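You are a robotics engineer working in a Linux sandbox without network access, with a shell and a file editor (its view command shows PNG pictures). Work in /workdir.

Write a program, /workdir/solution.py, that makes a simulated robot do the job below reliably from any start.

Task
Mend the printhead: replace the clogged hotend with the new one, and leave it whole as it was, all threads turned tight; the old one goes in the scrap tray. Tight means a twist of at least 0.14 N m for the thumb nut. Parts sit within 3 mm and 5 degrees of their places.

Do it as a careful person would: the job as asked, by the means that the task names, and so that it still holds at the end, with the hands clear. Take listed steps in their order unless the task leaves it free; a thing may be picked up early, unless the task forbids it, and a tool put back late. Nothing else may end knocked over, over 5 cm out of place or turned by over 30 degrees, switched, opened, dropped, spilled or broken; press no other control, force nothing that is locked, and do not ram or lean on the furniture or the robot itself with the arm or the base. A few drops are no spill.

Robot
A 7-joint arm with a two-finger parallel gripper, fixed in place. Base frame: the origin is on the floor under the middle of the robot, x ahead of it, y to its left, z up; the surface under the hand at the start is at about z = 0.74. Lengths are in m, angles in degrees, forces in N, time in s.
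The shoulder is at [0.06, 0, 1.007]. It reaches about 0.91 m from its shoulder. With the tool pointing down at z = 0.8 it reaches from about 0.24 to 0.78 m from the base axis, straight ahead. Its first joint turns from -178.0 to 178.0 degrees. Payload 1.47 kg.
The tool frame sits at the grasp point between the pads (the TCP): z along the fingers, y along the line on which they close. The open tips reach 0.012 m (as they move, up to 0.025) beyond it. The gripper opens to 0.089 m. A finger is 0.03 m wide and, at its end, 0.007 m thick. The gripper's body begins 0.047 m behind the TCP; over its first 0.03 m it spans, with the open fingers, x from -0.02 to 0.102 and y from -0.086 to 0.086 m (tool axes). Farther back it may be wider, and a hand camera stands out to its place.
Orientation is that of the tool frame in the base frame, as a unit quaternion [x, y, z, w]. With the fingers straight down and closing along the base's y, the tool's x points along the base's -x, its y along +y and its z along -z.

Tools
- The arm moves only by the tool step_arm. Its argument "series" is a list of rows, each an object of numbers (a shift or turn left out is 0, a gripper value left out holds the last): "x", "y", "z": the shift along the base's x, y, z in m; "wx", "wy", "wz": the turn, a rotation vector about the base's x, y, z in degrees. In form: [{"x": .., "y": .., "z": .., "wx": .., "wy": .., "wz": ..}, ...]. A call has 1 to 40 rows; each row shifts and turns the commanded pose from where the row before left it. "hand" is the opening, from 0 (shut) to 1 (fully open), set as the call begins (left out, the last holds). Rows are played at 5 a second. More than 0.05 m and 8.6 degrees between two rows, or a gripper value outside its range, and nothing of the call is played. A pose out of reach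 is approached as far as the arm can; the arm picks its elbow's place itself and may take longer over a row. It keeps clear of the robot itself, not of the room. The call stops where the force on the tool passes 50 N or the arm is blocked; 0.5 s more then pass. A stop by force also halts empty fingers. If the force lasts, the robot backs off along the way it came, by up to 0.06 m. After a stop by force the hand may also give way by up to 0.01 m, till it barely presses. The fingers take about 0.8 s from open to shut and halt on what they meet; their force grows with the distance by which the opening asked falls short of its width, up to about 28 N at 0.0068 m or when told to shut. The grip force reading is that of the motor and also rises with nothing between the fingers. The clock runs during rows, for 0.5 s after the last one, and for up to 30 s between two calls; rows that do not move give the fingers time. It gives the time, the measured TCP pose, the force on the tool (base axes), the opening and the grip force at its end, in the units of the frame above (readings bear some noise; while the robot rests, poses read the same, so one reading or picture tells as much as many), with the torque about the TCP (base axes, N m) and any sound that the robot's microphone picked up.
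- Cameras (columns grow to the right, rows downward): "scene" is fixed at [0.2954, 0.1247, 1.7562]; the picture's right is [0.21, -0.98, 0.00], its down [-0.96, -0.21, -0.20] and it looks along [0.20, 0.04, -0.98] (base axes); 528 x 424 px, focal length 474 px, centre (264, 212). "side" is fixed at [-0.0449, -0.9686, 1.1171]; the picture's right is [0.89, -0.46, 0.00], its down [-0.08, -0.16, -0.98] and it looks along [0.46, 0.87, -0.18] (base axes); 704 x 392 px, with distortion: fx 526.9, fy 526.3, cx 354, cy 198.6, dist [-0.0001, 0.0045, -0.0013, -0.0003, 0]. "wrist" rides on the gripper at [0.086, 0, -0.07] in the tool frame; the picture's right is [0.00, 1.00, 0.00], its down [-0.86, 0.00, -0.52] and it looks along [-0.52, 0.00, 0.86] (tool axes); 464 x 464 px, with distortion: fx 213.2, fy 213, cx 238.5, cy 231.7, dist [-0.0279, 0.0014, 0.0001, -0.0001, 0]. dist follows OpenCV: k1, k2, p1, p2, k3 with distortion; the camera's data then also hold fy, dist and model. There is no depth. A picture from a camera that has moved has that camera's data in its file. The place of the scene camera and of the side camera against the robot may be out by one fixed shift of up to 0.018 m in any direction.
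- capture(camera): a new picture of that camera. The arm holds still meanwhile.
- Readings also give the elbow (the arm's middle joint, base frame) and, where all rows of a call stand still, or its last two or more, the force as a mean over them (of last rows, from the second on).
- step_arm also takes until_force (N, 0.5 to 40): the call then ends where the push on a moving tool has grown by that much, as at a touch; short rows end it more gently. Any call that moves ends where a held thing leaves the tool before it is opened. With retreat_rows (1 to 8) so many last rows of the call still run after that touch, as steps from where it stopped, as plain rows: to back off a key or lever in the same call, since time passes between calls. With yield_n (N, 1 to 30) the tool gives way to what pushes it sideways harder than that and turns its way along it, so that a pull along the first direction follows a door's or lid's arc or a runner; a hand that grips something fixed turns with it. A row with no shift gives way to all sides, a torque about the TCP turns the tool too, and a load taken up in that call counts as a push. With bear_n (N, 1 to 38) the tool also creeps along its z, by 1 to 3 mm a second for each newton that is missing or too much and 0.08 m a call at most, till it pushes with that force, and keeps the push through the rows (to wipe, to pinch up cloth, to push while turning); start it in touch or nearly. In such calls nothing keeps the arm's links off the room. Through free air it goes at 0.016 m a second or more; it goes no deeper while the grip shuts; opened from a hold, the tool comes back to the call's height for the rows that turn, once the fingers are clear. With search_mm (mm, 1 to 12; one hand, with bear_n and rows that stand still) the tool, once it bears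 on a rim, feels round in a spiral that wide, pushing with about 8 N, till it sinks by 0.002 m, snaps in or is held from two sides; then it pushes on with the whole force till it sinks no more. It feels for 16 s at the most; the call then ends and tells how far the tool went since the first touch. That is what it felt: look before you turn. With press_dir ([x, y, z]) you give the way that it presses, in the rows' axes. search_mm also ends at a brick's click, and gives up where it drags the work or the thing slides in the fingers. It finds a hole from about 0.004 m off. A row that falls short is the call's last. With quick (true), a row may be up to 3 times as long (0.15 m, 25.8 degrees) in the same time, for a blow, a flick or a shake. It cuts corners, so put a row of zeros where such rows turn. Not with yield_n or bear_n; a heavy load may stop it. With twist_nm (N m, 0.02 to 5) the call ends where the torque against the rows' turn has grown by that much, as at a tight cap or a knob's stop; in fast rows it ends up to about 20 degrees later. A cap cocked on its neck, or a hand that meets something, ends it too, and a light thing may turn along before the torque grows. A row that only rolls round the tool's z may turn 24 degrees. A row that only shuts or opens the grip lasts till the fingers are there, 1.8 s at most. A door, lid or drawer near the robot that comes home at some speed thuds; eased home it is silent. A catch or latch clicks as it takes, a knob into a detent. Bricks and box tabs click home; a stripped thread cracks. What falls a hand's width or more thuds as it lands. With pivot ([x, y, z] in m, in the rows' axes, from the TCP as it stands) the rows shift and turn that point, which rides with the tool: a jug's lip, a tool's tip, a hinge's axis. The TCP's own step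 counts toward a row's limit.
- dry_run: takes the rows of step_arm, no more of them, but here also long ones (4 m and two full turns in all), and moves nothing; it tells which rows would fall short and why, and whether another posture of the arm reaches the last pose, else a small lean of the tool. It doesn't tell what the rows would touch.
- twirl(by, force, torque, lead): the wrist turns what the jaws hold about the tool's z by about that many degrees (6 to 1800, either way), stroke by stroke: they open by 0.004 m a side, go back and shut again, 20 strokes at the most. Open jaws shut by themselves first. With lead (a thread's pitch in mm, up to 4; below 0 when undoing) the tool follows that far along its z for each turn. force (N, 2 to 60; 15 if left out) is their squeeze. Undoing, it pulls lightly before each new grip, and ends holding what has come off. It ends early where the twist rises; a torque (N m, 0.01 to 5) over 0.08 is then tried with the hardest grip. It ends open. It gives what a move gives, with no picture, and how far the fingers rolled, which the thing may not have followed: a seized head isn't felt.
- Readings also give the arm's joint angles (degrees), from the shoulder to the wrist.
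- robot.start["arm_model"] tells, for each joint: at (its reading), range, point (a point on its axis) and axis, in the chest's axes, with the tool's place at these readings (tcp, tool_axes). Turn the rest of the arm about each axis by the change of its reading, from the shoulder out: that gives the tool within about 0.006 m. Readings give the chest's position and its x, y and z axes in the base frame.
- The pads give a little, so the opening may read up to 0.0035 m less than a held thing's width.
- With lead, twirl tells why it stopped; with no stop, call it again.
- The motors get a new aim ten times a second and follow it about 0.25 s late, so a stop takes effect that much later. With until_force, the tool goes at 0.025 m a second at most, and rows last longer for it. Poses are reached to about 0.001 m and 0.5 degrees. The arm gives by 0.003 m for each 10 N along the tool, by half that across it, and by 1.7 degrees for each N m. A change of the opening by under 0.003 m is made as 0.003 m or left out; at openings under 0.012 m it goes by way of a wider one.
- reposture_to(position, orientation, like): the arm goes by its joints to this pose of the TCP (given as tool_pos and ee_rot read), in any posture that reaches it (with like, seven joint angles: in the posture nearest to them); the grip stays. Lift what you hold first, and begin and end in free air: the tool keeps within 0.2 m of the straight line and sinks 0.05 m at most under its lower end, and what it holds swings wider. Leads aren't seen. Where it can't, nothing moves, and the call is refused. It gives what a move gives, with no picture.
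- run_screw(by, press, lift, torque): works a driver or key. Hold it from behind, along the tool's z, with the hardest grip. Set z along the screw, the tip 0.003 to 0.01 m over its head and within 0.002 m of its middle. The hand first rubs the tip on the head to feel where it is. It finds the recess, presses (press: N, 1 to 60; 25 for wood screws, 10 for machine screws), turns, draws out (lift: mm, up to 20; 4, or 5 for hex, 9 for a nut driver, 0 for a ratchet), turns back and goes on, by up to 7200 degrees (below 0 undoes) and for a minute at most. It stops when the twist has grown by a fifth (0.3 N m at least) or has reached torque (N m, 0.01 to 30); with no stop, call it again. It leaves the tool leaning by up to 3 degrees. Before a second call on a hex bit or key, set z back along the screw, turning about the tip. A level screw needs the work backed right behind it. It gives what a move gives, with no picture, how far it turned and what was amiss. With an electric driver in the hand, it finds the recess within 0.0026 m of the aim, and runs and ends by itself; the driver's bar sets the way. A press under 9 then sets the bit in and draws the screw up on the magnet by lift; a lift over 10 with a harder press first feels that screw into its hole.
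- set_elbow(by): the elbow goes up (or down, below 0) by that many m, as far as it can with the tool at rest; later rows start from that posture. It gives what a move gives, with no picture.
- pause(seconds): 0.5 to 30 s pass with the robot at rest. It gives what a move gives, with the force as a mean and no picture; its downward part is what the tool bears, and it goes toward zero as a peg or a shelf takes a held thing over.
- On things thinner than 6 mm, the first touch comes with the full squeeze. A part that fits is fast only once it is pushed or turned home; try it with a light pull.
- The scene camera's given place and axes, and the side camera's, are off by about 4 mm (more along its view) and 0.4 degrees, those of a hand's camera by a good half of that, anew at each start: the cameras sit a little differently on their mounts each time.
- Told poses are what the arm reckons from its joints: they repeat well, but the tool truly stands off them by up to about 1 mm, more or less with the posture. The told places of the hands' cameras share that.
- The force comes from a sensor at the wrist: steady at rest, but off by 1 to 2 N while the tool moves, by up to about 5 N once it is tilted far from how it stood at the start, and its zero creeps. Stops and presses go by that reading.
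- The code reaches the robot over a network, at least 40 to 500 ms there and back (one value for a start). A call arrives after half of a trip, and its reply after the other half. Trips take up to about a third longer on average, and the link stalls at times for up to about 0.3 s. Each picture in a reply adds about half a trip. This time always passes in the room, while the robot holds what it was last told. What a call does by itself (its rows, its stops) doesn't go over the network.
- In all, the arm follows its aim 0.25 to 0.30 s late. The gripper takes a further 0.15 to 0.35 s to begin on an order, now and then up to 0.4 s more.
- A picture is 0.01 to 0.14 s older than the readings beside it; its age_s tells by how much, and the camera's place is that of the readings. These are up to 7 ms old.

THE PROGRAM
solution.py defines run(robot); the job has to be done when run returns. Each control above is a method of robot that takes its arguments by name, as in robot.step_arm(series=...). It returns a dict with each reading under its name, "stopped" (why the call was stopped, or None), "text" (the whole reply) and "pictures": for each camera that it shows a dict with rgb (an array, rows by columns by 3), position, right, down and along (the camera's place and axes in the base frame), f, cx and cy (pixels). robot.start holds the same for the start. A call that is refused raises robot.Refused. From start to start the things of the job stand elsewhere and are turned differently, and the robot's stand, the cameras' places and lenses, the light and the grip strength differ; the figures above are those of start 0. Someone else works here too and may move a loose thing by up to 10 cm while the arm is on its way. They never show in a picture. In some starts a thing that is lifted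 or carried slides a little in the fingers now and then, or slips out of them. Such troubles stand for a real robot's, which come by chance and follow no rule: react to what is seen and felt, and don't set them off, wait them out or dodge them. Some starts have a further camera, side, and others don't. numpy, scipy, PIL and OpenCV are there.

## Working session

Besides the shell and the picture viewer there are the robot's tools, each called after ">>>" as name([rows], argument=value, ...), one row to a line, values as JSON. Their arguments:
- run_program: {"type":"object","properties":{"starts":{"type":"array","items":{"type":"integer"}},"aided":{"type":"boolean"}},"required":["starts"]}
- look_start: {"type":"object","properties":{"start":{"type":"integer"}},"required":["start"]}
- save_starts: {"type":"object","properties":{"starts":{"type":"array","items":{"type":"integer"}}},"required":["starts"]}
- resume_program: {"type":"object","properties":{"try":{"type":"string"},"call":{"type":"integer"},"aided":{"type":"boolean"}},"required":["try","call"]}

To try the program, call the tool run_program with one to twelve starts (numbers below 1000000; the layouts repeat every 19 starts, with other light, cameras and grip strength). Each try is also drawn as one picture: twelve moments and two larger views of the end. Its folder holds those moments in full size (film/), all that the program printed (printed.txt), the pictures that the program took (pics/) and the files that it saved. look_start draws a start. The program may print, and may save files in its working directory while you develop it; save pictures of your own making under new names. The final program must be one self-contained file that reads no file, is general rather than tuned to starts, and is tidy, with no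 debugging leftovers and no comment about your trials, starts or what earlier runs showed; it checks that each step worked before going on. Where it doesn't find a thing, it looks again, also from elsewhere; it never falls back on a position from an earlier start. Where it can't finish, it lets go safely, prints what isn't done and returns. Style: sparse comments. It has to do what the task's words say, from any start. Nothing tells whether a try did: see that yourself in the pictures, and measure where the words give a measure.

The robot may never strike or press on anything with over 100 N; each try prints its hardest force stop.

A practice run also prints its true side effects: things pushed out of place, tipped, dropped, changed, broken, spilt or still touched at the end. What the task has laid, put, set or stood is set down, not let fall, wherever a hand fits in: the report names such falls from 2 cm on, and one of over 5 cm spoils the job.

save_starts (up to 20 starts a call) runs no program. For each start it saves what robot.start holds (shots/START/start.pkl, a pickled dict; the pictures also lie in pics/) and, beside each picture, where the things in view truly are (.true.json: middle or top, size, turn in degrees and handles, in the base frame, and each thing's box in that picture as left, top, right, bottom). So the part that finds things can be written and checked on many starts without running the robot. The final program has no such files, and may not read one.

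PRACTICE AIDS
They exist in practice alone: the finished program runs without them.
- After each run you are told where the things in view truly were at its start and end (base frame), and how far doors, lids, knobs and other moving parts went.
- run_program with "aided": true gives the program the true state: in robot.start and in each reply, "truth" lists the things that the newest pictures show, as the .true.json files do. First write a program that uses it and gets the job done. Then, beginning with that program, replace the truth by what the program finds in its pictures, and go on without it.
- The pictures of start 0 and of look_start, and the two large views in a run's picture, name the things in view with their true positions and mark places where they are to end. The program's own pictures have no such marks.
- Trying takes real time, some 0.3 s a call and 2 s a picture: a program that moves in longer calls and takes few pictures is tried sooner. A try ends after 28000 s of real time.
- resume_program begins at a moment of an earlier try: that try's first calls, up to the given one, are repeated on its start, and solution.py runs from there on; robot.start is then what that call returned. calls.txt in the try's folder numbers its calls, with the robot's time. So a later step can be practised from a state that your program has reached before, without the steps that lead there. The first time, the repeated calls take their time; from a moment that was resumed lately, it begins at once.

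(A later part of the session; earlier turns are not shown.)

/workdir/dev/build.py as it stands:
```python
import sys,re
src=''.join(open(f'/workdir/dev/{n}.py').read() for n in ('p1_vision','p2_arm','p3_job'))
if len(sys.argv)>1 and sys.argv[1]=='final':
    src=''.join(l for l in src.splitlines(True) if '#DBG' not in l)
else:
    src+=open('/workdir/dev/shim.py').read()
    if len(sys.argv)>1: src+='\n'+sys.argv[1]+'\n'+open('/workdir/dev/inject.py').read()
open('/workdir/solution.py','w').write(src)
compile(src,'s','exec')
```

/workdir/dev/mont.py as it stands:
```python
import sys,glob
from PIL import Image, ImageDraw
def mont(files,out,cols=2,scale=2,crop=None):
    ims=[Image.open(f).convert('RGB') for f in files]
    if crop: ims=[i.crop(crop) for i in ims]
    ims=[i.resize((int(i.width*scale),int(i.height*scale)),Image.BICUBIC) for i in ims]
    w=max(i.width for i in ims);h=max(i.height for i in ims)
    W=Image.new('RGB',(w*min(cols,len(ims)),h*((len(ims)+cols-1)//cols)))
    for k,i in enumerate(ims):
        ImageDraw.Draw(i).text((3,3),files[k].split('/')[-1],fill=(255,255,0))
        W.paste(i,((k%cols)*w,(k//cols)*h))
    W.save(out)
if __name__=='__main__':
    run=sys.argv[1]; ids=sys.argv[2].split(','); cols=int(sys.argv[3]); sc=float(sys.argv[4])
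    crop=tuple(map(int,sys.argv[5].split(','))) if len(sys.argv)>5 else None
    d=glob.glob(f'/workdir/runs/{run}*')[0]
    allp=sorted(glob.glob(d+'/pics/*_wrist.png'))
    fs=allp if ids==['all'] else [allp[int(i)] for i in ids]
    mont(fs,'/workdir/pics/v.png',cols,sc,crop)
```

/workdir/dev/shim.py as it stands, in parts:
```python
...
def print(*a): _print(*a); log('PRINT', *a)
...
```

```bash
cd /workdir; grep -n twirl runs/024_start952/calls.txt | tail -3; cat > solution.py <<'EOF'
import numpy as np
def yaw(robot):
    return [t['yaw'] for t in robot.capture(camera='wrist').get('truth', []) if t['name'] == 'thumb nut']
def torque(robot, w, n=6):
    return np.mean([robot.step_arm(series=[{'wz': w}])['wrist_torque'][2] for _ in range(n)])
def regrip(robot):
    robot.step_arm(series=[{'x': 0.0}]*3, hand=0.33)
    robot.step_arm(series=[{'x': 0.0}]*5, hand=0)
def run(robot):
    z0 = np.mean([robot.pause(seconds=0.5)['wrist_torque'][2] for _ in range(20)])
    print('zero', round(z0, 3), yaw(robot))
    robot.step_arm(series=[{'x': 0.0}]*5, hand=0)
    for k in range(10):
        t = torque(robot, -0.7)
        print(round(t - z0, 3), yaw(robot), end='; ')
        if k % 3 == 2: regrip(robot)
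EOF
```

```text
198:198 701.3 s twirl
199:199 745.2 s twirl
201:201 758.1 s twirl
```

>>> resume_program(try="024_start952", call=201, aided=true)

```text
start 952: the program ran to its end; ended at 864 s after 98 calls; force stops 0; side effects: ph nut is still touched; picture: runs/048_start952/film.png
truly, at the start (base frame, m): new hotend middle [0.762, 0.105, 0.748], turned 133.0 degrees; head cover middle [0.64, -0.024, 0.792], turned -90.0 degrees; clogged hotend middle [0.64, -0.035, 0.778], turned -90.0 degrees; scrap tray top [0.67, -0.3, 0.744], turned 90.0 degrees; scrap tray middle [0.67, -0.3, 0.751], turned -90.0 degrees
truly, at the end (base frame, m): new hotend middle [0.64, -0.035, 0.778], turned -90.0 degrees; clamp bar middle [0.64, -0.023, 0.79], turned -90.0 degrees; thumb nut middle [0.666, -0.024, 0.801], turned -120.0 degrees; head cover middle [0.431, -0.218, 0.761], turned -121.0 degrees; clogged hotend middle [0.677, -0.31, 0.752], turned -71.0 degrees; scrap tray top [0.67, -0.3, 0.744], turned 90.0 degrees; leaflet middle [0.92, 0.031, 0.873], turned -94.0 degrees; small pad middle [0.63, 0.24, 0.742], turned -90.0 degrees; scrap tray middle [0.67, -0.3, 0.751], turned -90.0 degrees
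zero -0.002 [-110.0]
0.214 [-112.0]; 0.211 [-114.0]; 0.212 [-115.0]; 0.187 [-116.0]; 0.159 [-117.0]; 0.141 [-117.0]; 0.112 [-117.0]; 0.119 [-118.0]; 0.179 [-119.0]; 0.212 [-120.0];
```

```bash
cd /workdir/dev; export OMP_NUM_THREADS=1 OPENBLAS_NUM_THREADS=1; python3 build.py final; cd ..; python3 -m py_compile solution.py && wc solution.py; grep -n "log(\|#DBG\|truth\|open(" solution.py; cp solution.py dev/final_v31.py; head -60 solution.py
```

```text
 1569  9245 73792 solution.py
340:    r, g, b = np.moveaxis(np.log(rgb), -1, 0)
341:    light = np.log(rgb.mean(-1))
436:    logs = np.log(colour + 12)
522:    contrast = np.abs(np.log(sample(picture.rgb, inner) + 12) - np.log(sample(picture.rgb, outer) + 12)).max(2) - 0.1
599:        logs = np.log((sample(picture.rgb, pixels) + 12) / white)
1364:        view = cv2.GaussianBlur(np.log(sample(picture.rgb, pixels) + 12), (0, 0), 1)
"""Mend the printhead: take off cover, nut and bar, swap the hotend, and put it all back.

Things are found by fitting models of their edges to the pictures, and set down and seated by touch.
Poses are 4 x 4 matrices in the base frame. A step that fails is tried again after a fresh look."""
import contextlib
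import itertools

import cv2
import numpy as np
from scipy.ndimage import maximum_filter
from scipy.spatial.transform import Rotation

MM = 0.001
X, Y, Z = np.eye(3)
CHANCE = np.random.default_rng(0)


class Trouble(Exception):
    """The job cannot go on."""


class Mishap(Trouble):
    """A step failed in a way that a fresh look and another try may mend."""


class Cramp(Mishap):
    """The arm fell short of a pose."""


# ---------------------------------------------------------------- geometry

def first(entry):
    return entry[0]


def unit(vector):
    return vector / np.linalg.norm(vector)


def spin(axis, degrees):
    T = np.eye(4)
    T[:3, :3] = cv2.Rodrigues(np.radians(degrees) * np.asarray(axis, float))[0]
    return T


def pose(p=(0, 0, 0), yaw=0.0):
    T = spin(Z, yaw)
    T[:3, 3] = p
    return T


DOWN = spin(Y, 180)
FACES = [pose(), DOWN, spin(X, 90), spin(X, -90), spin(Y, 90), spin(Y, -90)]
QUARTER_TURNS = np.array([pose(yaw=yaw) @ face for face in FACES for yaw in (0, 90, 180, 270)])


def raised(T, by):
    return pose((0, 0, by)) @ T
```

>>> run_program(starts=[3112,3113,3114,3115,3116,3117,3118,3119,3120,3121,3122,3123])

```text
start 3112: the program ran to its end; ended at 812 s after 255 calls; force stops 0; side effects: none; picture: runs/049_start3112/film.png
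truly, at the start (base frame, m): new hotend middle [0.181, 0.687, 0.748], turned -69.0 degrees; head cover middle [0.363, 0.612, 0.792], turned -45.0 degrees; clogged hotend middle [0.371, 0.604, 0.778], turned -45.0 degrees; scrap tray top [0.58, 0.438, 0.744], turned 135.0 degrees
truly, at the end (base frame, m): new hotend middle [0.372, 0.605, 0.778], turned -45.0 degrees; head cover middle [0.363, 0.612, 0.792], turned -45.0 degrees; clogged hotend middle [0.571, 0.441, 0.752], turned 160.0 degrees; scrap tray top [0.58, 0.438, 0.744], turned 135.0 degrees; leaflet middle [0.428, 0.837, 0.873], turned -44.0 degrees; small pad middle [0.17, 0.792, 0.742], turned -45.0 degrees; scrap tray middle [0.58, 0.438, 0.751], turned -45.0 degrees
The printhead is mended.

start 3113: the program ran to its end; ended at 827 s after 246 calls; force stops 0; side effects: none; picture: runs/049_start3113/film.png
truly, at the start (base frame, m): new hotend middle [0.653, 0.225, 0.748], turned 150.0 degrees; head cover middle [0.59, 0.076, 0.792], turned -90.0 degrees; clogged hotend middle [0.59, 0.065, 0.778], turned -90.0 degrees; scrap tray top [0.62, -0.2, 0.744], turned 90.0 degrees
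truly, at the end (base frame, m): new hotend middle [0.59, 0.065, 0.778], turned -90.0 degrees; head cover middle [0.59, 0.076, 0.792], turned -90.0 degrees; clogged hotend middle [0.618, -0.187, 0.752], turned 100.0 degrees; scrap tray top [0.62, -0.2, 0.744], turned 90.0 degrees; small pad middle [0.58, 0.34, 0.742], turned -90.0 degrees; leaflet middle [0.907, 0.072, 0.873], turned -91.0 degrees; scrap tray middle [0.62, -0.2, 0.751], turned -90.0 degrees
The printhead is mended.

start 3114: the program ran to its end; ended at 854 s after 271 calls; force stops 0; side effects: none; picture: runs/049_start3114/film.png
truly, at the start (base frame, m): new hotend middle [0.665, 0.229, 0.75], turned 69.0 degrees; head cover middle [0.59, 0.226, 0.792], turned -90.0 degrees; clogged hotend middle [0.59, 0.215, 0.778], turned -90.0 degrees; scrap tray top [0.62, -0.05, 0.744], turned 90.0 degrees; small pad middle [0.58, 0.49, 0.742], turned -90.0 degrees
truly, at the end (base frame, m): new hotend middle [0.59, 0.215, 0.778], turned -91.0 degrees; head cover middle [0.59, 0.226, 0.792], turned -90.0 degrees; clogged hotend middle [0.616, -0.042, 0.752], turned 116.0 degrees; scrap tray top [0.62, -0.05, 0.744], turned 90.0 degrees; leaflet middle [0.846, 0.301, 0.873], turned -85.0 degrees; small pad middle [0.58, 0.49, 0.742], turned -90.0 degrees; scrap tray middle [0.62, -0.05, 0.751], turned -90.0 degrees
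The printhead is mended.

start 3115: the program ran to its end; ended at 863 s after 246 calls; force stops 0; side effects: none; picture: runs/049_start3115/film.png
truly, at the start (base frame, m): new hotend middle [0.48, 0.126, 0.753], turned 74.0 degrees; head cover middle [0.59, 0.026, 0.792], turned -90.0 degrees; clogged hotend middle [0.59, 0.015, 0.778], turned -90.0 degrees; scrap tray top [0.62, -0.25, 0.744], turned 90.0 degrees; small pad middle [0.479, 0.175, 0.742], turned -104.0 degrees
truly, at the end (base frame, m): new hotend middle [0.59, 0.015, 0.778], turned -90.0 degrees; head cover middle [0.59, 0.026, 0.792], turned -90.0 degrees; clogged hotend middle [0.624, -0.261, 0.752], turned -70.0 degrees; scrap tray top [0.62, -0.25, 0.744], turned 90.0 degrees; small pad middle [0.48, 0.176, 0.742], turned -104.0 degrees; leaflet middle [0.891, 0.009, 0.873], turned -91.0 degrees; scrap tray middle [0.62, -0.25, 0.751], turned -90.0 degrees
The printhead is mended.

start 3116: the program ran to its end; ended at 975 s after 273 calls; force stops 0; side effects: none; picture: runs/049_start3116/film.png
truly, at the start (base frame, m): new hotend middle [0.481, 0.26, 0.748], turned 40.0 degrees; head cover middle [0.59, 0.126, 0.792], turned -90.0 degrees; clogged hotend middle [0.59, 0.115, 0.778], turned -90.0 degrees; scrap tray top [0.62, -0.15, 0.744], turned 90.0 degrees; scrap tray middle [0.62, -0.15, 0.751], turned -90.0 degrees; leaflet middle [0.789, 0.255, 0.873], turned -87.0 degrees; small pad middle [0.58, 0.39, 0.742], turned -90.0 degrees
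truly, at the end (base frame, m): new hotend middle [0.59, 0.115, 0.778], turned -90.0 degrees; head cover middle [0.59, 0.126, 0.792], turned -90.0 degrees; clogged hotend middle [0.621, -0.139, 0.752], turned 105.0 degrees; scrap tray top [0.62, -0.15, 0.744], turned 90.0 degrees; leaflet middle [0.789, 0.255, 0.873], turned -87.0 degrees; small pad middle [0.58, 0.39, 0.742], turned -90.0 degrees; scrap tray middle [0.62, -0.15, 0.751], turned -90.0 degrees
Trying again: the cover slipped out of the fingers.
The printhead is mended.

start 3117: the program ran to its end; ended at 882 s after 274 calls; force stops 0; side effects: none; picture: runs/049_start3117/film.png
truly, at the start (base frame, m): new hotend middle [0.631, 0.273, 0.748], turned 84.0 degrees; head cover middle [0.59, 0.026, 0.792], turned -90.0 degrees; clogged hotend middle [0.59, 0.015, 0.778], turned -90.0 degrees; scrap tray top [0.62, -0.25, 0.744], turned 90.0 degrees; small pad middle [0.58, 0.29, 0.742], turned -90.0 degrees; leaflet middle [0.785, 0.151, 0.873], turned -86.0 degrees
truly, at the end (base frame, m): new hotend middle [0.59, 0.015, 0.778], turned -90.0 degrees; head cover middle [0.59, 0.026, 0.792], turned -90.0 degrees; clogged hotend middle [0.625, -0.259, 0.752], turned -68.0 degrees; scrap tray top [0.62, -0.25, 0.744], turned 90.0 degrees; leaflet middle [0.785, 0.151, 0.873], turned -86.0 degrees; small pad middle [0.58, 0.293, 0.742], turned -89.0 degrees; scrap tray middle [0.62, -0.25, 0.751], turned -90.0 degrees
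Trying again: the new hotend slipped out of the fingers.
The printhead is mended.

start 3118: the program ran to its end; ended at 911 s after 297 calls; force stops 0; side effects: none; picture: runs/049_start3118/film.png
truly, at the start (base frame, m): new hotend middle [0.762, 0.105, 0.748], turned 133.0 degrees; head cover middle [0.64, -0.024, 0.792], turned -90.0 degrees; clogged hotend middle [0.64, -0.035, 0.778], turned -90.0 degrees; scrap tray top [0.67, -0.3, 0.744], turned 90.0 degrees; small pad middle [0.63, 0.24, 0.742], turned -90.0 degrees
truly, at the end (base frame, m): new hotend middle [0.64, -0.035, 0.778], turned -91.0 degrees; head cover middle [0.64, -0.024, 0.792], turned -90.0 degrees; clogged hotend middle [0.68, -0.304, 0.752], turned -26.0 degrees; scrap tray top [0.67, -0.3, 0.744], turned 90.0 degrees; leaflet middle [0.92, 0.031, 0.873], turned -94.0 degrees; small pad middle [0.63, 0.24, 0.742], turned -90.0 degrees; scrap tray middle [0.67, -0.3, 0.751], turned -90.0 degrees
Trying again: the clogged hotend slipped out of the fingers.
Trying again: the new hotend slipped out of the fingers.
The printhead is mended.

start 3119: the program ran to its end; ended at 941 s after 293 calls; force stops 0; side effects: none; picture: runs/049_start3119/film.png
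truly, at the start (base frame, m): new hotend middle [0.641, 0.361, 0.748], turned 176.0 degrees; head cover middle [0.64, 0.176, 0.792], turned -90.0 degrees; clogged hotend middle [0.64, 0.165, 0.778], turned -90.0 degrees; scrap tray top [0.67, -0.1, 0.744], turned 90.0 degrees
truly, at the end (base frame, m): new hotend middle [0.64, 0.165, 0.778], turned -90.0 degrees; head cover middle [0.64, 0.176, 0.792], turned -90.0 degrees; clogged hotend middle [0.667, -0.092, 0.752], turned 110.0 degrees; scrap tray top [0.67, -0.1, 0.744], turned 90.0 degrees; leaflet middle [0.872, 0.238, 0.873], turned -83.0 degrees; small pad middle [0.63, 0.44, 0.742], turned -90.0 degrees; scrap tray middle [0.67, -0.1, 0.751], turned -90.0 degrees
Trying again: the new hotend slipped out of the fingers.
The printhead is mended.

start 3120: the program ran to its end; ended at 978 s after 274 calls; force stops 0; side effects: none; picture: runs/049_start3120/film.png
truly, at the start (base frame, m): new hotend middle [0.753, 0.209, 0.752], turned -65.0 degrees; head cover middle [0.69, 0.176, 0.792], turned -90.0 degrees; clogged hotend middle [0.69, 0.165, 0.778], turned -90.0 degrees; scrap tray top [0.72, -0.1, 0.744], turned 90.0 degrees; small pad middle [0.68, 0.44, 0.742], turned -90.0 degrees
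truly, at the end (base frame, m): new hotend middle [0.69, 0.165, 0.778], turned -91.0 degrees; head cover middle [0.69, 0.176, 0.792], turned -90.0 degrees; clogged hotend middle [0.717, -0.089, 0.752], turned 112.0 degrees; scrap tray top [0.72, -0.1, 0.744], turned 90.0 degrees; leaflet middle [0.983, 0.128, 0.873], turned -87.0 degrees; small pad middle [0.68, 0.44, 0.742], turned -90.0 degrees; scrap tray middle [0.72, -0.1, 0.751], turned -90.0 degrees
The printhead is mended.

start 3121: the program ran to its end; ended at 843 s after 245 calls; force stops 0; side effects: none; picture: runs/049_start3121/film.png
truly, at the start (base frame, m): new hotend middle [0.714, 0.245, 0.748], turned 35.0 degrees; head cover middle [0.64, 0.076, 0.792], turned -90.0 degrees; clogged hotend middle [0.64, 0.065, 0.778], turned -90.0 degrees; scrap tray top [0.67, -0.2, 0.744], turned 90.0 degrees; scrap tray middle [0.67, -0.2, 0.751], turned -90.0 degrees
truly, at the end (base frame, m): new hotend middle [0.64, 0.065, 0.778], turned -90.0 degrees; head cover middle [0.64, 0.076, 0.792], turned -90.0 degrees; clogged hotend middle [0.671, -0.19, 0.752], turned 102.0 degrees; scrap tray top [0.67, -0.2, 0.744], turned 90.0 degrees; leaflet middle [0.899, 0.023, 0.873], turned -77.0 degrees; small pad middle [0.63, 0.34, 0.742], turned -90.0 degrees; scrap tray middle [0.67, -0.2, 0.751], turned -90.0 degrees
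The printhead is mended.

start 3122: the program ran to its end; ended at 810 s after 253 calls; force stops 0; side effects: none; picture: runs/049_start3122/film.png
truly, at the start (base frame, m): new hotend middle [0.65, 0.173, 0.752], turned -75.0 degrees; head cover middle [0.59, 0.176, 0.792], turned -90.0 degrees; clogged hotend middle [0.59, 0.165, 0.778], turned -90.0 degrees; scrap tray top [0.62, -0.1, 0.744], turned 90.0 degrees; small pad middle [0.58, 0.44, 0.742], turned -90.0 degrees
truly, at the end (base frame, m): new hotend middle [0.59, 0.165, 0.778], turned -90.0 degrees; head cover middle [0.59, 0.176, 0.792], turned -90.0 degrees; clogged hotend middle [0.619, -0.088, 0.752], turned 110.0 degrees; scrap tray top [0.62, -0.1, 0.744], turned 90.0 degrees; leaflet middle [0.875, 0.17, 0.873], turned -83.0 degrees; small pad middle [0.58, 0.44, 0.742], turned -90.0 degrees; scrap tray middle [0.62, -0.1, 0.751], turned -90.0 degrees
The printhead is mended.

start 3123: the program ran to its end; ended at 824 s after 268 calls; force stops 0; side effects: none; picture: runs/049_start3123/film.png
truly, at the start (base frame, m): new hotend middle [0.495, 0.355, 0.748], turned -161.0 degrees; head cover middle [0.59, 0.226, 0.792], turned -90.0 degrees; clogged hotend middle [0.59, 0.215, 0.778], turned -90.0 degrees; scrap tray top [0.62, -0.05, 0.744], turned 90.0 degrees
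truly, at the end (base frame, m): new hotend middle [0.59, 0.215, 0.778], turned -90.0 degrees; head cover middle [0.59, 0.226, 0.792], turned -90.0 degrees; clogged hotend middle [0.614, -0.04, 0.752], turned 114.0 degrees; scrap tray top [0.62, -0.05, 0.744], turned 90.0 degrees; leaflet middle [0.824, 0.123, 0.873], turned -96.0 degrees; small pad middle [0.58, 0.49, 0.742], turned -90.0 degrees; scrap tray middle [0.62, -0.05, 0.751], turned -90.0 degrees
Trying again: the thumb nut slipped out of the fingers.
The printhead is mended.
```

View /workdir/runs/049_start3118/film.png

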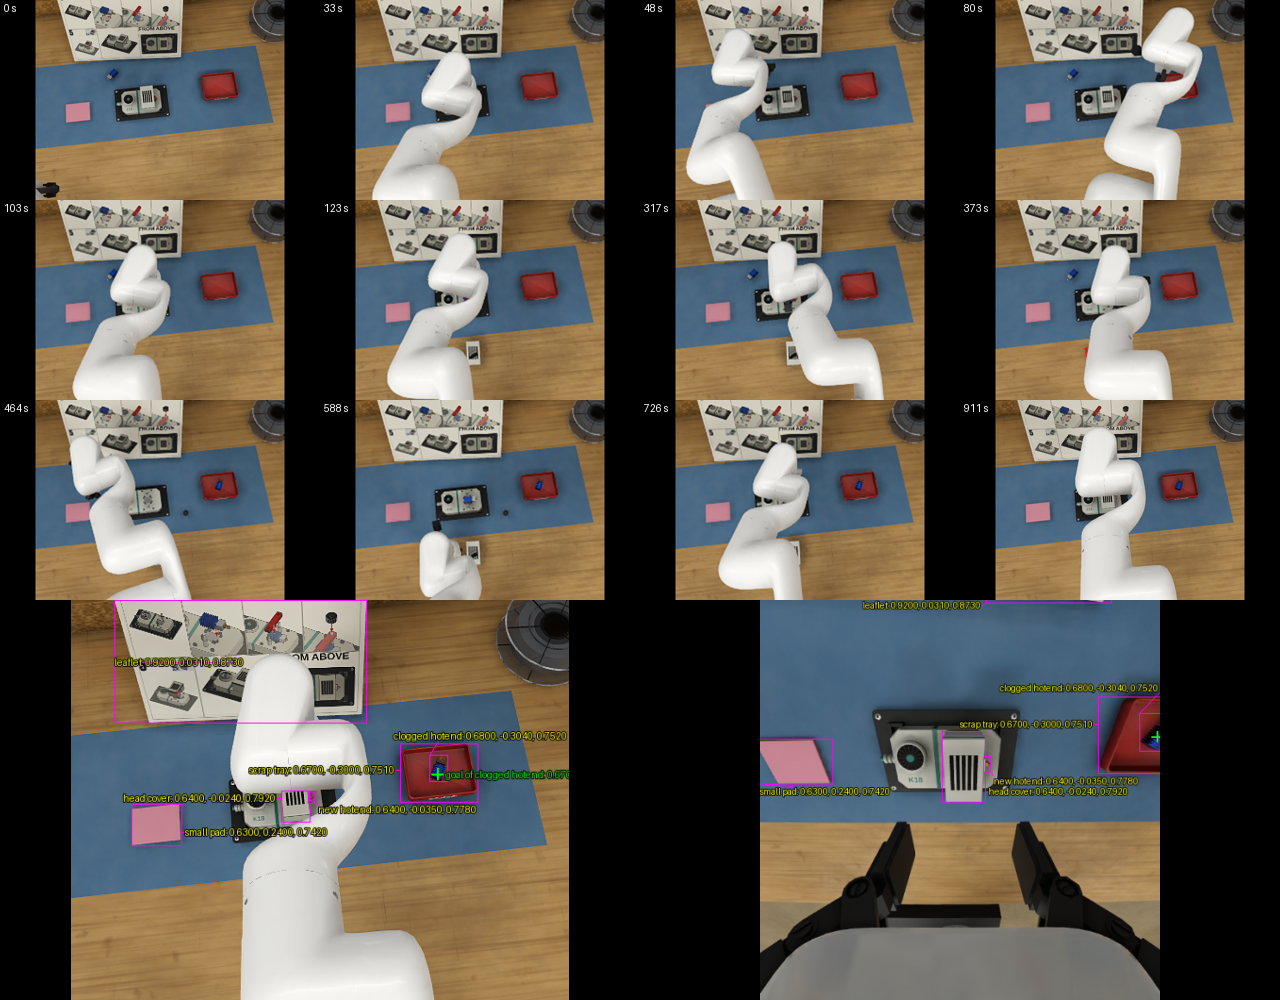

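```bash
cd /workdir; ls runs/049_start3118/pics | tail -20; tail -50 runs/049_start3118/calls.txt | tr '\n' ';'; cat dev/see.py
```

```text
293_wrist.json
293_wrist.png
296_wrist.json
296_wrist.png
298_wrist.json
298_wrist.png
300_wrist.json
300_wrist.png
302_wrist.json
302_wrist.png
304_wrist.json
304_wrist.png
306_wrist.json
306_wrist.png
317_wrist.json
317_wrist.png
319_wrist.json
319_wrist.png
330_wrist.json
330_wrist.png
248 665.6 s step_arm;249 726.5 s twirl;250 727.3 s step_arm;251 787.8 s twirl;252 788.9 s step_arm;253 822.0 s twirl;254 822.9 s step_arm;255 834.9 s twirl;256 836.5 s step_arm;257 836.7 s capture;258 838.9 s step_arm;259 841.7 s step_arm;260 841.8 s capture;261 844.7 s step_arm;262 844.8 s capture;263 847.1 s step_arm;264 847.2 s capture;265 858.9 s step_arm;266 859.0 s capture;267 863.5 s step_arm;268 863.7 s capture;269 866.8 s step_arm;270 866.9 s capture;271 868.9 s step_arm;272 870.2 s step_arm;273 871.1 s step_arm;274 872.0 s step_arm;275 872.9 s step_arm;276 873.8 s step_arm;277 876.3 s step_arm;278 878.7 s step_arm;279 881.8 s step_arm;280 882.0 s capture;281 885.2 s step_arm;282 885.3 s capture;283 886.8 s step_arm;284 887.6 s step_arm;285 888.5 s step_arm;286 889.4 s step_arm;287 890.5 s step_arm;288 897.3 s step_arm;289 899.6 s step_arm;290 900.7 s step_arm;291 903.2 s step_arm;292 904.9 s step_arm;293 905.0 s capture;294 906.3 s step_arm;295 908.0 s step_arm;296 910.0 s step_arm;297 911.3 s step_arm;# see.py RUN:c1,c2 [RUN:c...] cols scale
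import sys
from tools import events
from mont import mont
fs=[]
for a in sys.argv[1:-2]:
    r,cs=a.split(':'); ev=events(r); fs+=[ev[int(c)]['file'] for c in cs.split(',')]
mont(fs,'/workdir/pics/v.png',int(sys.argv[-2]),float(sys.argv[-1]))
```

```bash
cd /workdir/dev; cat > t14.py <<'EOF'
import sys, glob, re, cv2, numpy as np
rows=[]
for d in sorted(glob.glob(f'/workdir/runs/{sys.argv[1]}_*')):
    calls=[l.split() for l in open(d+'/calls.txt') if l[0].isdigit()]
    last=max(i for i,c in enumerate(calls) if c[-1]=='twirl')
    caps=[i for i,c in enumerate(calls) if c[-1]=='capture']
    pics=sorted(glob.glob(d+'/pics/*.png'))
    pics=pics[-len(caps):]
    k=[j for j,i in enumerate(caps) if i>last][0]
    ims=[]
    for p in (pics[k],pics[-1]):
        im=cv2.imread(p)[90:350,110:370].copy()
        cv2.putText(im,d[-4:],(4,14),0,0.5,(0,255,255),1)
        ims.append(im)
    rows.append(np.hstack(ims))
while len(rows)%3: rows.append(rows[0]*0)
cv2.imwrite('/workdir/pics/v.png',np.vstack([np.hstack(rows[i:i+3]) for i in range(0,len(rows),3)]))
EOF
python3 t14.py 049
```

```text
(no output)
```

View /workdir/pics/v.png

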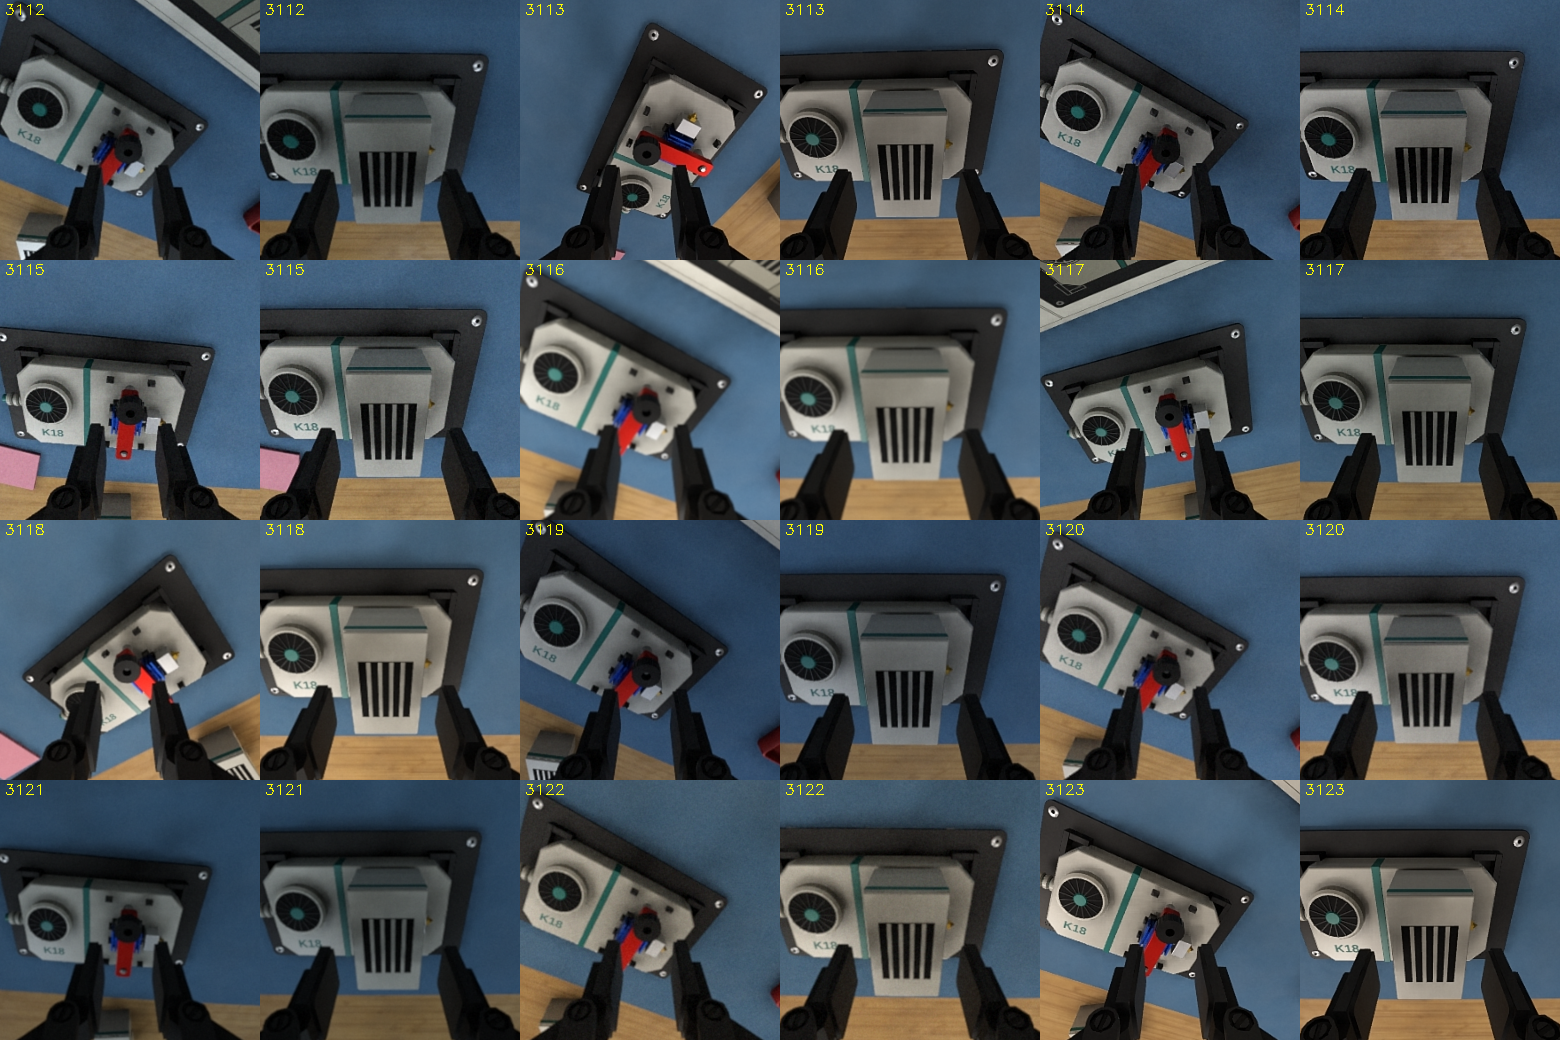

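>>> run_program(starts=[3124,3125,3126,3127,3128,3129,3130,3131,3132,3133,3134,3135])

```text
start 3124: the program ran to its end; ended at 815 s after 250 calls; force stops 0; side effects: none; picture: runs/050_start3124/film.png
truly, at the start (base frame, m): new hotend middle [0.572, 0.467, 0.748], turned 31.0 degrees; head cover middle [0.64, 0.126, 0.792], turned -90.0 degrees; clogged hotend middle [0.64, 0.115, 0.778], turned -90.0 degrees; scrap tray top [0.67, -0.15, 0.744], turned 90.0 degrees
truly, at the end (base frame, m): new hotend middle [0.64, 0.115, 0.778], turned -90.0 degrees; head cover middle [0.64, 0.126, 0.792], turned -90.0 degrees; clogged hotend middle [0.667, -0.138, 0.752], turned 105.0 degrees; scrap tray top [0.67, -0.15, 0.744], turned 90.0 degrees; leaflet middle [0.866, 0.248, 0.873], turned -88.0 degrees; small pad middle [0.63, 0.39, 0.742], turned -90.0 degrees; scrap tray middle [0.67, -0.15, 0.751], turned -90.0 degrees
The printhead is mended.

start 3125: the program ran to its end; ended at 787 s after 248 calls; force stops 0; side effects: none; picture: runs/050_start3125/film.png
truly, at the start (base frame, m): new hotend middle [0.585, 0.275, 0.753], turned -132.0 degrees; head cover middle [0.59, 0.076, 0.792], turned -90.0 degrees; clogged hotend middle [0.59, 0.065, 0.778], turned -90.0 degrees; scrap tray top [0.62, -0.2, 0.744], turned 90.0 degrees; small pad middle [0.574, 0.318, 0.742], turned -97.0 degrees
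truly, at the end (base frame, m): new hotend middle [0.59, 0.065, 0.778], turned -90.0 degrees; head cover middle [0.59, 0.076, 0.792], turned -90.0 degrees; clogged hotend middle [0.615, -0.192, 0.752], turned 114.0 degrees; scrap tray top [0.62, -0.2, 0.744], turned 90.0 degrees; leaflet middle [0.828, -0.006, 0.873], turned -99.0 degrees; small pad middle [0.574, 0.318, 0.742], turned -97.0 degrees; scrap tray middle [0.62, -0.2, 0.751], turned -90.0 degrees
The printhead is mended.

start 3126: the program ran to its end; ended at 976 s after 264 calls; force stops 0; side effects: none; picture: runs/050_start3126/film.png
truly, at the start (base frame, m): new hotend middle [0.702, 0.027, 0.748], turned 66.0 degrees; head cover middle [0.59, 0.126, 0.792], turned -90.0 degrees; clogged hotend middle [0.59, 0.115, 0.778], turned -90.0 degrees; scrap tray top [0.62, -0.15, 0.744], turned 90.0 degrees; scrap tray middle [0.62, -0.15, 0.751], turned -90.0 degrees
truly, at the end (base frame, m): new hotend middle [0.59, 0.115, 0.778], turned -90.0 degrees; head cover middle [0.59, 0.126, 0.792], turned -90.0 degrees; clogged hotend middle [0.617, -0.139, 0.752], turned 105.0 degrees; scrap tray top [0.62, -0.15, 0.744], turned 90.0 degrees; leaflet middle [0.887, 0.111, 0.873], turned -84.0 degrees; small pad middle [0.58, 0.39, 0.742], turned -90.0 degrees; scrap tray middle [0.62, -0.15, 0.751], turned -90.0 degrees
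Trying again: the new hotend slipped out of the fingers.
The printhead is mended.

start 3127: the program ran to its end; ended at 827 s after 253 calls; force stops 0; side effects: none; picture: runs/050_start3127/film.png
truly, at the start (base frame, m): new hotend middle [0.533, 0.184, 0.752], turned -121.0 degrees; head cover middle [0.59, 0.076, 0.792], turned -90.0 degrees; clogged hotend middle [0.59, 0.065, 0.778], turned -90.0 degrees; scrap tray top [0.62, -0.2, 0.744], turned 90.0 degrees; scrap tray middle [0.62, -0.2, 0.751], turned -90.0 degrees
truly, at the end (base frame, m): new hotend middle [0.59, 0.065, 0.778], turned -90.0 degrees; head cover middle [0.59, 0.076, 0.792], turned -90.0 degrees; clogged hotend middle [0.62, -0.19, 0.752], turned 101.0 degrees; scrap tray top [0.62, -0.2, 0.744], turned 90.0 degrees; leaflet middle [0.809, 0.081, 0.873], turned -97.0 degrees; small pad middle [0.58, 0.34, 0.742], turned -90.0 degrees; scrap tray middle [0.62, -0.2, 0.751], turned -90.0 degrees
The printhead is mended.

start 3128: the program ran to its end; ended at 1039 s after 330 calls; force stops 0; side effects: none; picture: runs/050_start3128/film.png
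truly, at the start (base frame, m): new hotend middle [0.577, 0.302, 0.748], turned 75.0 degrees; head cover middle [0.64, 0.126, 0.792], turned -90.0 degrees; clogged hotend middle [0.64, 0.115, 0.778], turned -90.0 degrees; scrap tray top [0.67, -0.15, 0.744], turned 90.0 degrees
truly, at the end (base frame, m): new hotend middle [0.64, 0.115, 0.778], turned -90.0 degrees; head cover middle [0.64, 0.126, 0.792], turned -90.0 degrees; clogged hotend middle [0.66, -0.147, 0.752], turned 166.0 degrees; scrap tray top [0.67, -0.15, 0.744], turned 90.0 degrees; leaflet middle [0.874, 0.145, 0.873], turned -90.0 degrees; small pad middle [0.63, 0.39, 0.742], turned -90.0 degrees; scrap tray middle [0.67, -0.15, 0.751], turned -90.0 degrees
Trying again: the cover slipped out of the fingers.
Trying again: the clogged hotend slipped out of the fingers.
Trying again: the clogged hotend slipped out of the fingers.
The printhead is mended.

start 3129: the program ran to its end; ended at 784 s after 247 calls; force stops 0; side effects: none; picture: runs/050_start3129/film.png
truly, at the start (base frame, m): new hotend middle [0.673, 0.392, 0.748], turned -147.0 degrees; head cover middle [0.64, 0.226, 0.792], turned -90.0 degrees; clogged hotend middle [0.64, 0.215, 0.778], turned -90.0 degrees; scrap tray top [0.67, -0.05, 0.744], turned 90.0 degrees; scrap tray middle [0.67, -0.05, 0.751], turned -90.0 degrees
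truly, at the end (base frame, m): new hotend middle [0.64, 0.215, 0.778], turned -90.0 degrees; head cover middle [0.64, 0.226, 0.792], turned -90.0 degrees; clogged hotend middle [0.668, -0.041, 0.752], turned 114.0 degrees; scrap tray top [0.67, -0.05, 0.744], turned 90.0 degrees; leaflet middle [0.889, 0.287, 0.873], turned -79.0 degrees; small pad middle [0.63, 0.49, 0.742], turned -90.0 degrees; scrap tray middle [0.67, -0.05, 0.751], turned -90.0 degrees
The printhead is mended.

start 3130: the program ran to its end; ended at 997 s after 272 calls; force stops 0; side effects: none; picture: runs/050_start3130/film.png
truly, at the start (base frame, m): new hotend middle [0.73, 0.191, 0.748], turned -64.0 degrees; head cover middle [0.64, 0.026, 0.792], turned -90.0 degrees; clogged hotend middle [0.64, 0.015, 0.778], turned -90.0 degrees; scrap tray top [0.67, -0.25, 0.744], turned 90.0 degrees; scrap tray middle [0.67, -0.25, 0.751], turned -90.0 degrees
truly, at the end (base frame, m): new hotend middle [0.64, 0.015, 0.778], turned -90.0 degrees; head cover middle [0.64, 0.026, 0.792], turned -90.0 degrees; clogged hotend middle [0.672, -0.26, 0.752], turned -68.0 degrees; scrap tray top [0.67, -0.25, 0.744], turned 90.0 degrees; leaflet middle [0.915, 0.067, 0.873], turned -92.0 degrees; small pad middle [0.63, 0.29, 0.742], turned -90.0 degrees; scrap tray middle [0.67, -0.25, 0.751], turned -90.0 degrees
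Trying again: the thumb nut slipped out of the fingers.
The printhead is mended.

start 3131: the program ran to its end; ended at 832 s after 246 calls; force stops 0; side effects: none; picture: runs/050_start3131/film.png
truly, at the start (base frame, m): new hotend middle [0.181, 0.687, 0.748], turned -69.0 degrees; head cover middle [0.363, 0.612, 0.792], turned -45.0 degrees; clogged hotend middle [0.371, 0.604, 0.778], turned -45.0 degrees; scrap tray top [0.58, 0.438, 0.744], turned 135.0 degrees
truly, at the end (base frame, m): new hotend middle [0.371, 0.604, 0.778], turned -45.0 degrees; head cover middle [0.363, 0.612, 0.792], turned -45.0 degrees; clogged hotend middle [0.568, 0.443, 0.752], turned 160.0 degrees; scrap tray top [0.58, 0.438, 0.744], turned 135.0 degrees; leaflet middle [0.428, 0.837, 0.873], turned -44.0 degrees; small pad middle [0.17, 0.792, 0.742], turned -45.0 degrees; scrap tray middle [0.58, 0.438, 0.751], turned -45.0 degrees
The printhead is mended.

start 3132: the program ran to its end; ended at 912 s after 283 calls; force stops 0; side effects: none; picture: runs/050_start3132/film.png
truly, at the start (base frame, m): new hotend middle [0.653, 0.225, 0.748], turned 150.0 degrees; head cover middle [0.59, 0.076, 0.792], turned -90.0 degrees; clogged hotend middle [0.59, 0.065, 0.778], turned -90.0 degrees; scrap tray top [0.62, -0.2, 0.744], turned 90.0 degrees; small pad middle [0.58, 0.34, 0.742], turned -90.0 degrees
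truly, at the end (base frame, m): new hotend middle [0.59, 0.065, 0.778], turned -90.0 degrees; head cover middle [0.59, 0.076, 0.792], turned -90.0 degrees; clogged hotend middle [0.616, -0.19, 0.752], turned 116.0 degrees; scrap tray top [0.62, -0.2, 0.744], turned 90.0 degrees; leaflet middle [0.907, 0.072, 0.873], turned -91.0 degrees; small pad middle [0.58, 0.34, 0.742], turned -90.0 degrees; scrap tray middle [0.62, -0.2, 0.751], turned -90.0 degrees
Trying again: the grip on the new hotend failed.
The printhead is mended.

start 3133: the program ran to its end; ended at 836 s after 278 calls; force stops 0; side effects: none; picture: runs/050_start3133/film.png
truly, at the start (base frame, m): new hotend middle [0.665, 0.229, 0.75], turned 69.0 degrees; head cover middle [0.59, 0.226, 0.792], turned -90.0 degrees; clogged hotend middle [0.59, 0.215, 0.778], turned -90.0 degrees; scrap tray top [0.62, -0.05, 0.744], turned 90.0 degrees; scrap tray middle [0.62, -0.05, 0.751], turned -90.0 degrees
truly, at the end (base frame, m): new hotend middle [0.59, 0.215, 0.778], turned -90.0 degrees; head cover middle [0.59, 0.226, 0.792], turned -90.0 degrees; clogged hotend middle [0.618, -0.041, 0.752], turned 114.0 degrees; scrap tray top [0.62, -0.05, 0.744], turned 90.0 degrees; leaflet middle [0.846, 0.301, 0.873], turned -85.0 degrees; small pad middle [0.58, 0.49, 0.742], turned -90.0 degrees; scrap tray middle [0.62, -0.05, 0.751], turned -90.0 degrees
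The printhead is mended.

start 3134: the program ran to its end; ended at 813 s after 255 calls; force stops 0; side effects: none; picture: runs/050_start3134/film.png
truly, at the start (base frame, m): new hotend middle [0.48, 0.126, 0.753], turned 74.0 degrees; head cover middle [0.59, 0.026, 0.792], turned -90.0 degrees; clogged hotend middle [0.59, 0.015, 0.778], turned -90.0 degrees; scrap tray top [0.62, -0.25, 0.744], turned 90.0 degrees; scrap tray middle [0.62, -0.25, 0.751], turned -90.0 degrees; small pad middle [0.479, 0.175, 0.742], turned -104.0 degrees
truly, at the end (base frame, m): new hotend middle [0.59, 0.015, 0.778], turned -90.0 degrees; head cover middle [0.59, 0.026, 0.792], turned -90.0 degrees; clogged hotend middle [0.625, -0.26, 0.752], turned -68.0 degrees; scrap tray top [0.62, -0.25, 0.744], turned 90.0 degrees; small pad middle [0.481, 0.178, 0.742], turned -104.0 degrees; leaflet middle [0.891, 0.009, 0.873], turned -91.0 degrees; scrap tray middle [0.62, -0.25, 0.751], turned -90.0 degrees
The printhead is mended.

start 3135: the program ran to its end; ended at 789 s after 245 calls; force stops 0; side effects: none; picture: runs/050_start3135/film.png
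truly, at the start (base frame, m): new hotend middle [0.481, 0.26, 0.748], turned 40.0 degrees; head cover middle [0.59, 0.126, 0.792], turned -90.0 degrees; clogged hotend middle [0.59, 0.115, 0.778], turned -90.0 degrees; scrap tray top [0.62, -0.15, 0.744], turned 90.0 degrees; small pad middle [0.58, 0.39, 0.742], turned -90.0 degrees; leaflet middle [0.789, 0.255, 0.873], turned -87.0 degrees
truly, at the end (base frame, m): new hotend middle [0.59, 0.115, 0.778], turned -90.0 degrees; head cover middle [0.59, 0.126, 0.792], turned -90.0 degrees; clogged hotend middle [0.618, -0.14, 0.752], turned 104.0 degrees; scrap tray top [0.62, -0.15, 0.744], turned 90.0 degrees; leaflet middle [0.789, 0.255, 0.873], turned -87.0 degrees; small pad middle [0.58, 0.39, 0.742], turned -90.0 degrees; scrap tray middle [0.62, -0.15, 0.751], turned -90.0 degrees
The printhead is mended.
```

```bash
cd /workdir/dev; python3 t14.py 050; cmp ../solution.py final_v31.py && echo same; for s in 3130 3135; do grep twirl ../runs/050_start$s/calls.txt | tail -2; done
```

```text
same
229 885.0 s twirl
231 899.1 s twirl
201 700.7 s twirl
203 714.3 s twirl
```

View /workdir/pics/v.png

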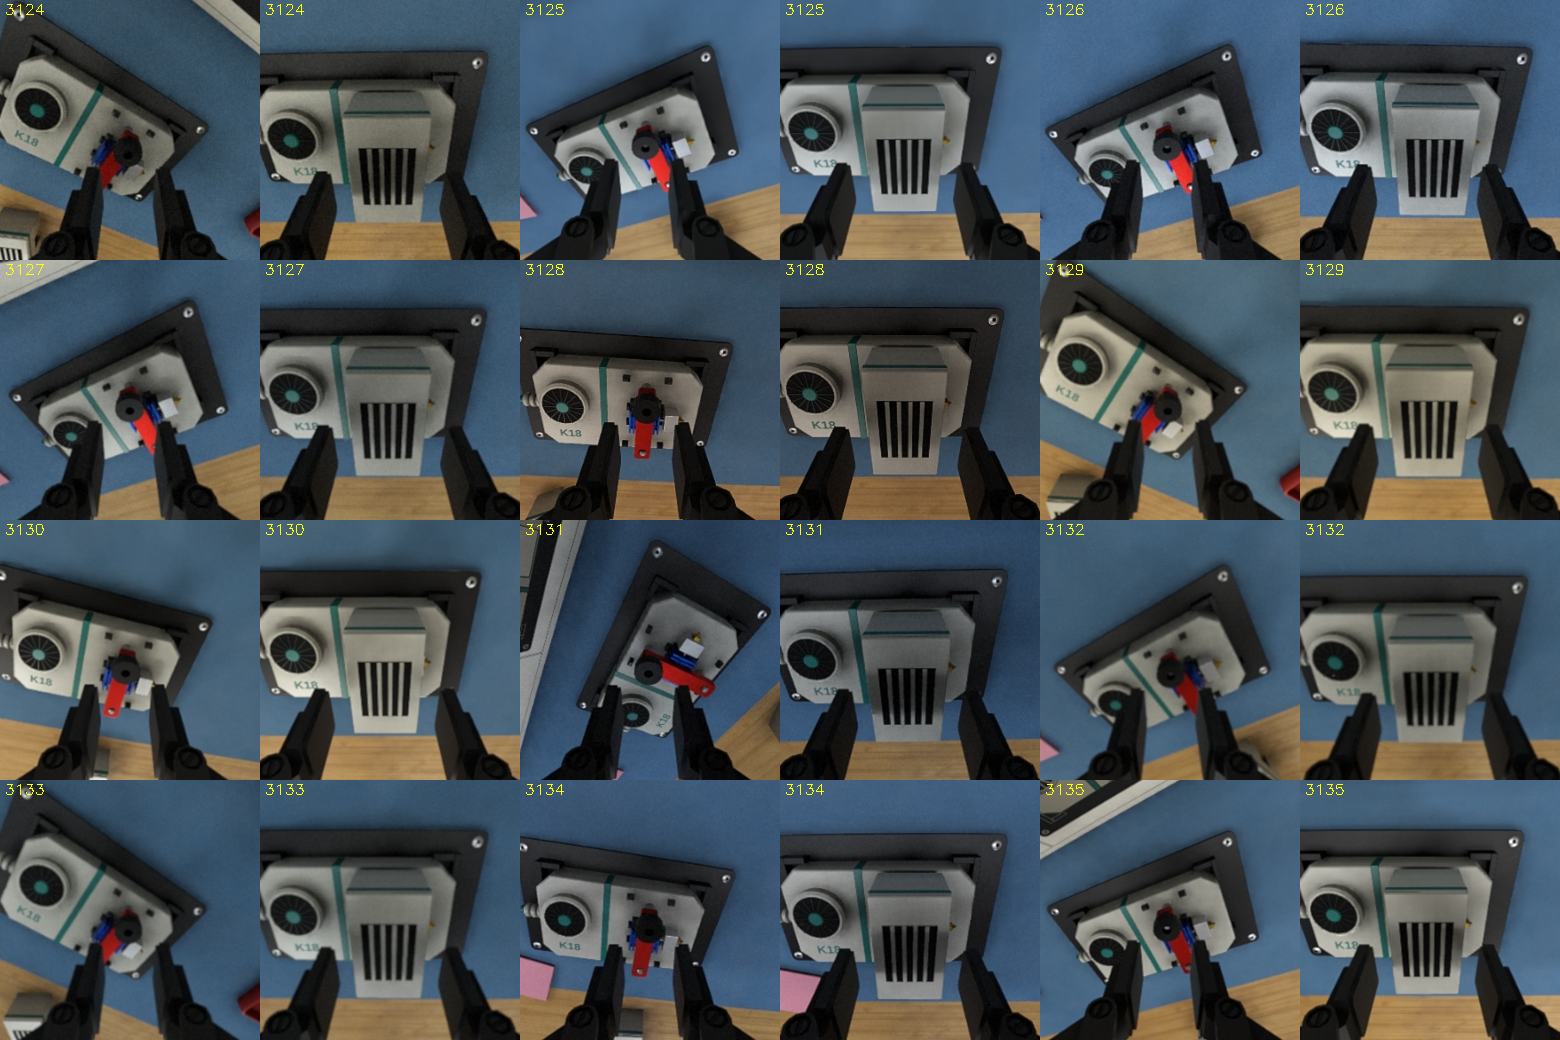

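View /workdir/runs/050_start3128/film.png

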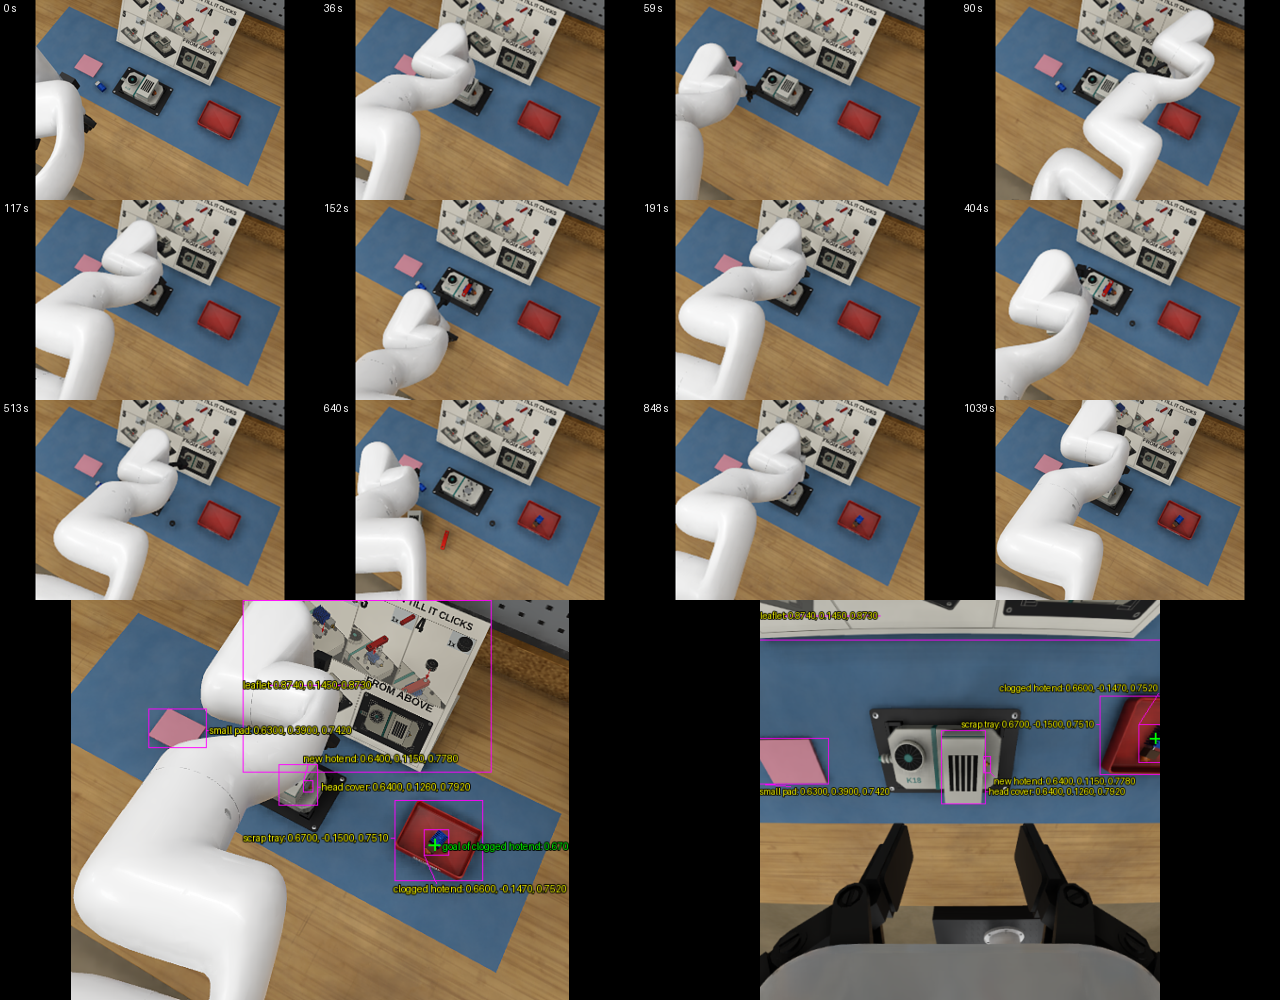

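```bash
cd /workdir; cat > solution.py <<'EOF'
import numpy as np
def run(robot):
    z0 = np.mean([robot.pause(seconds=0.5)['wrist_torque'][2] for _ in range(20)])
    robot.step_arm(series=[{'x': 0.0}]*5, hand=0)
    for k in range(3):
        print(round(np.mean([robot.step_arm(series=[{'wz': -0.7}])['wrist_torque'][2] for _ in range(6)]) - z0, 3), end='; ')
EOF
```

```text
(no output)
```

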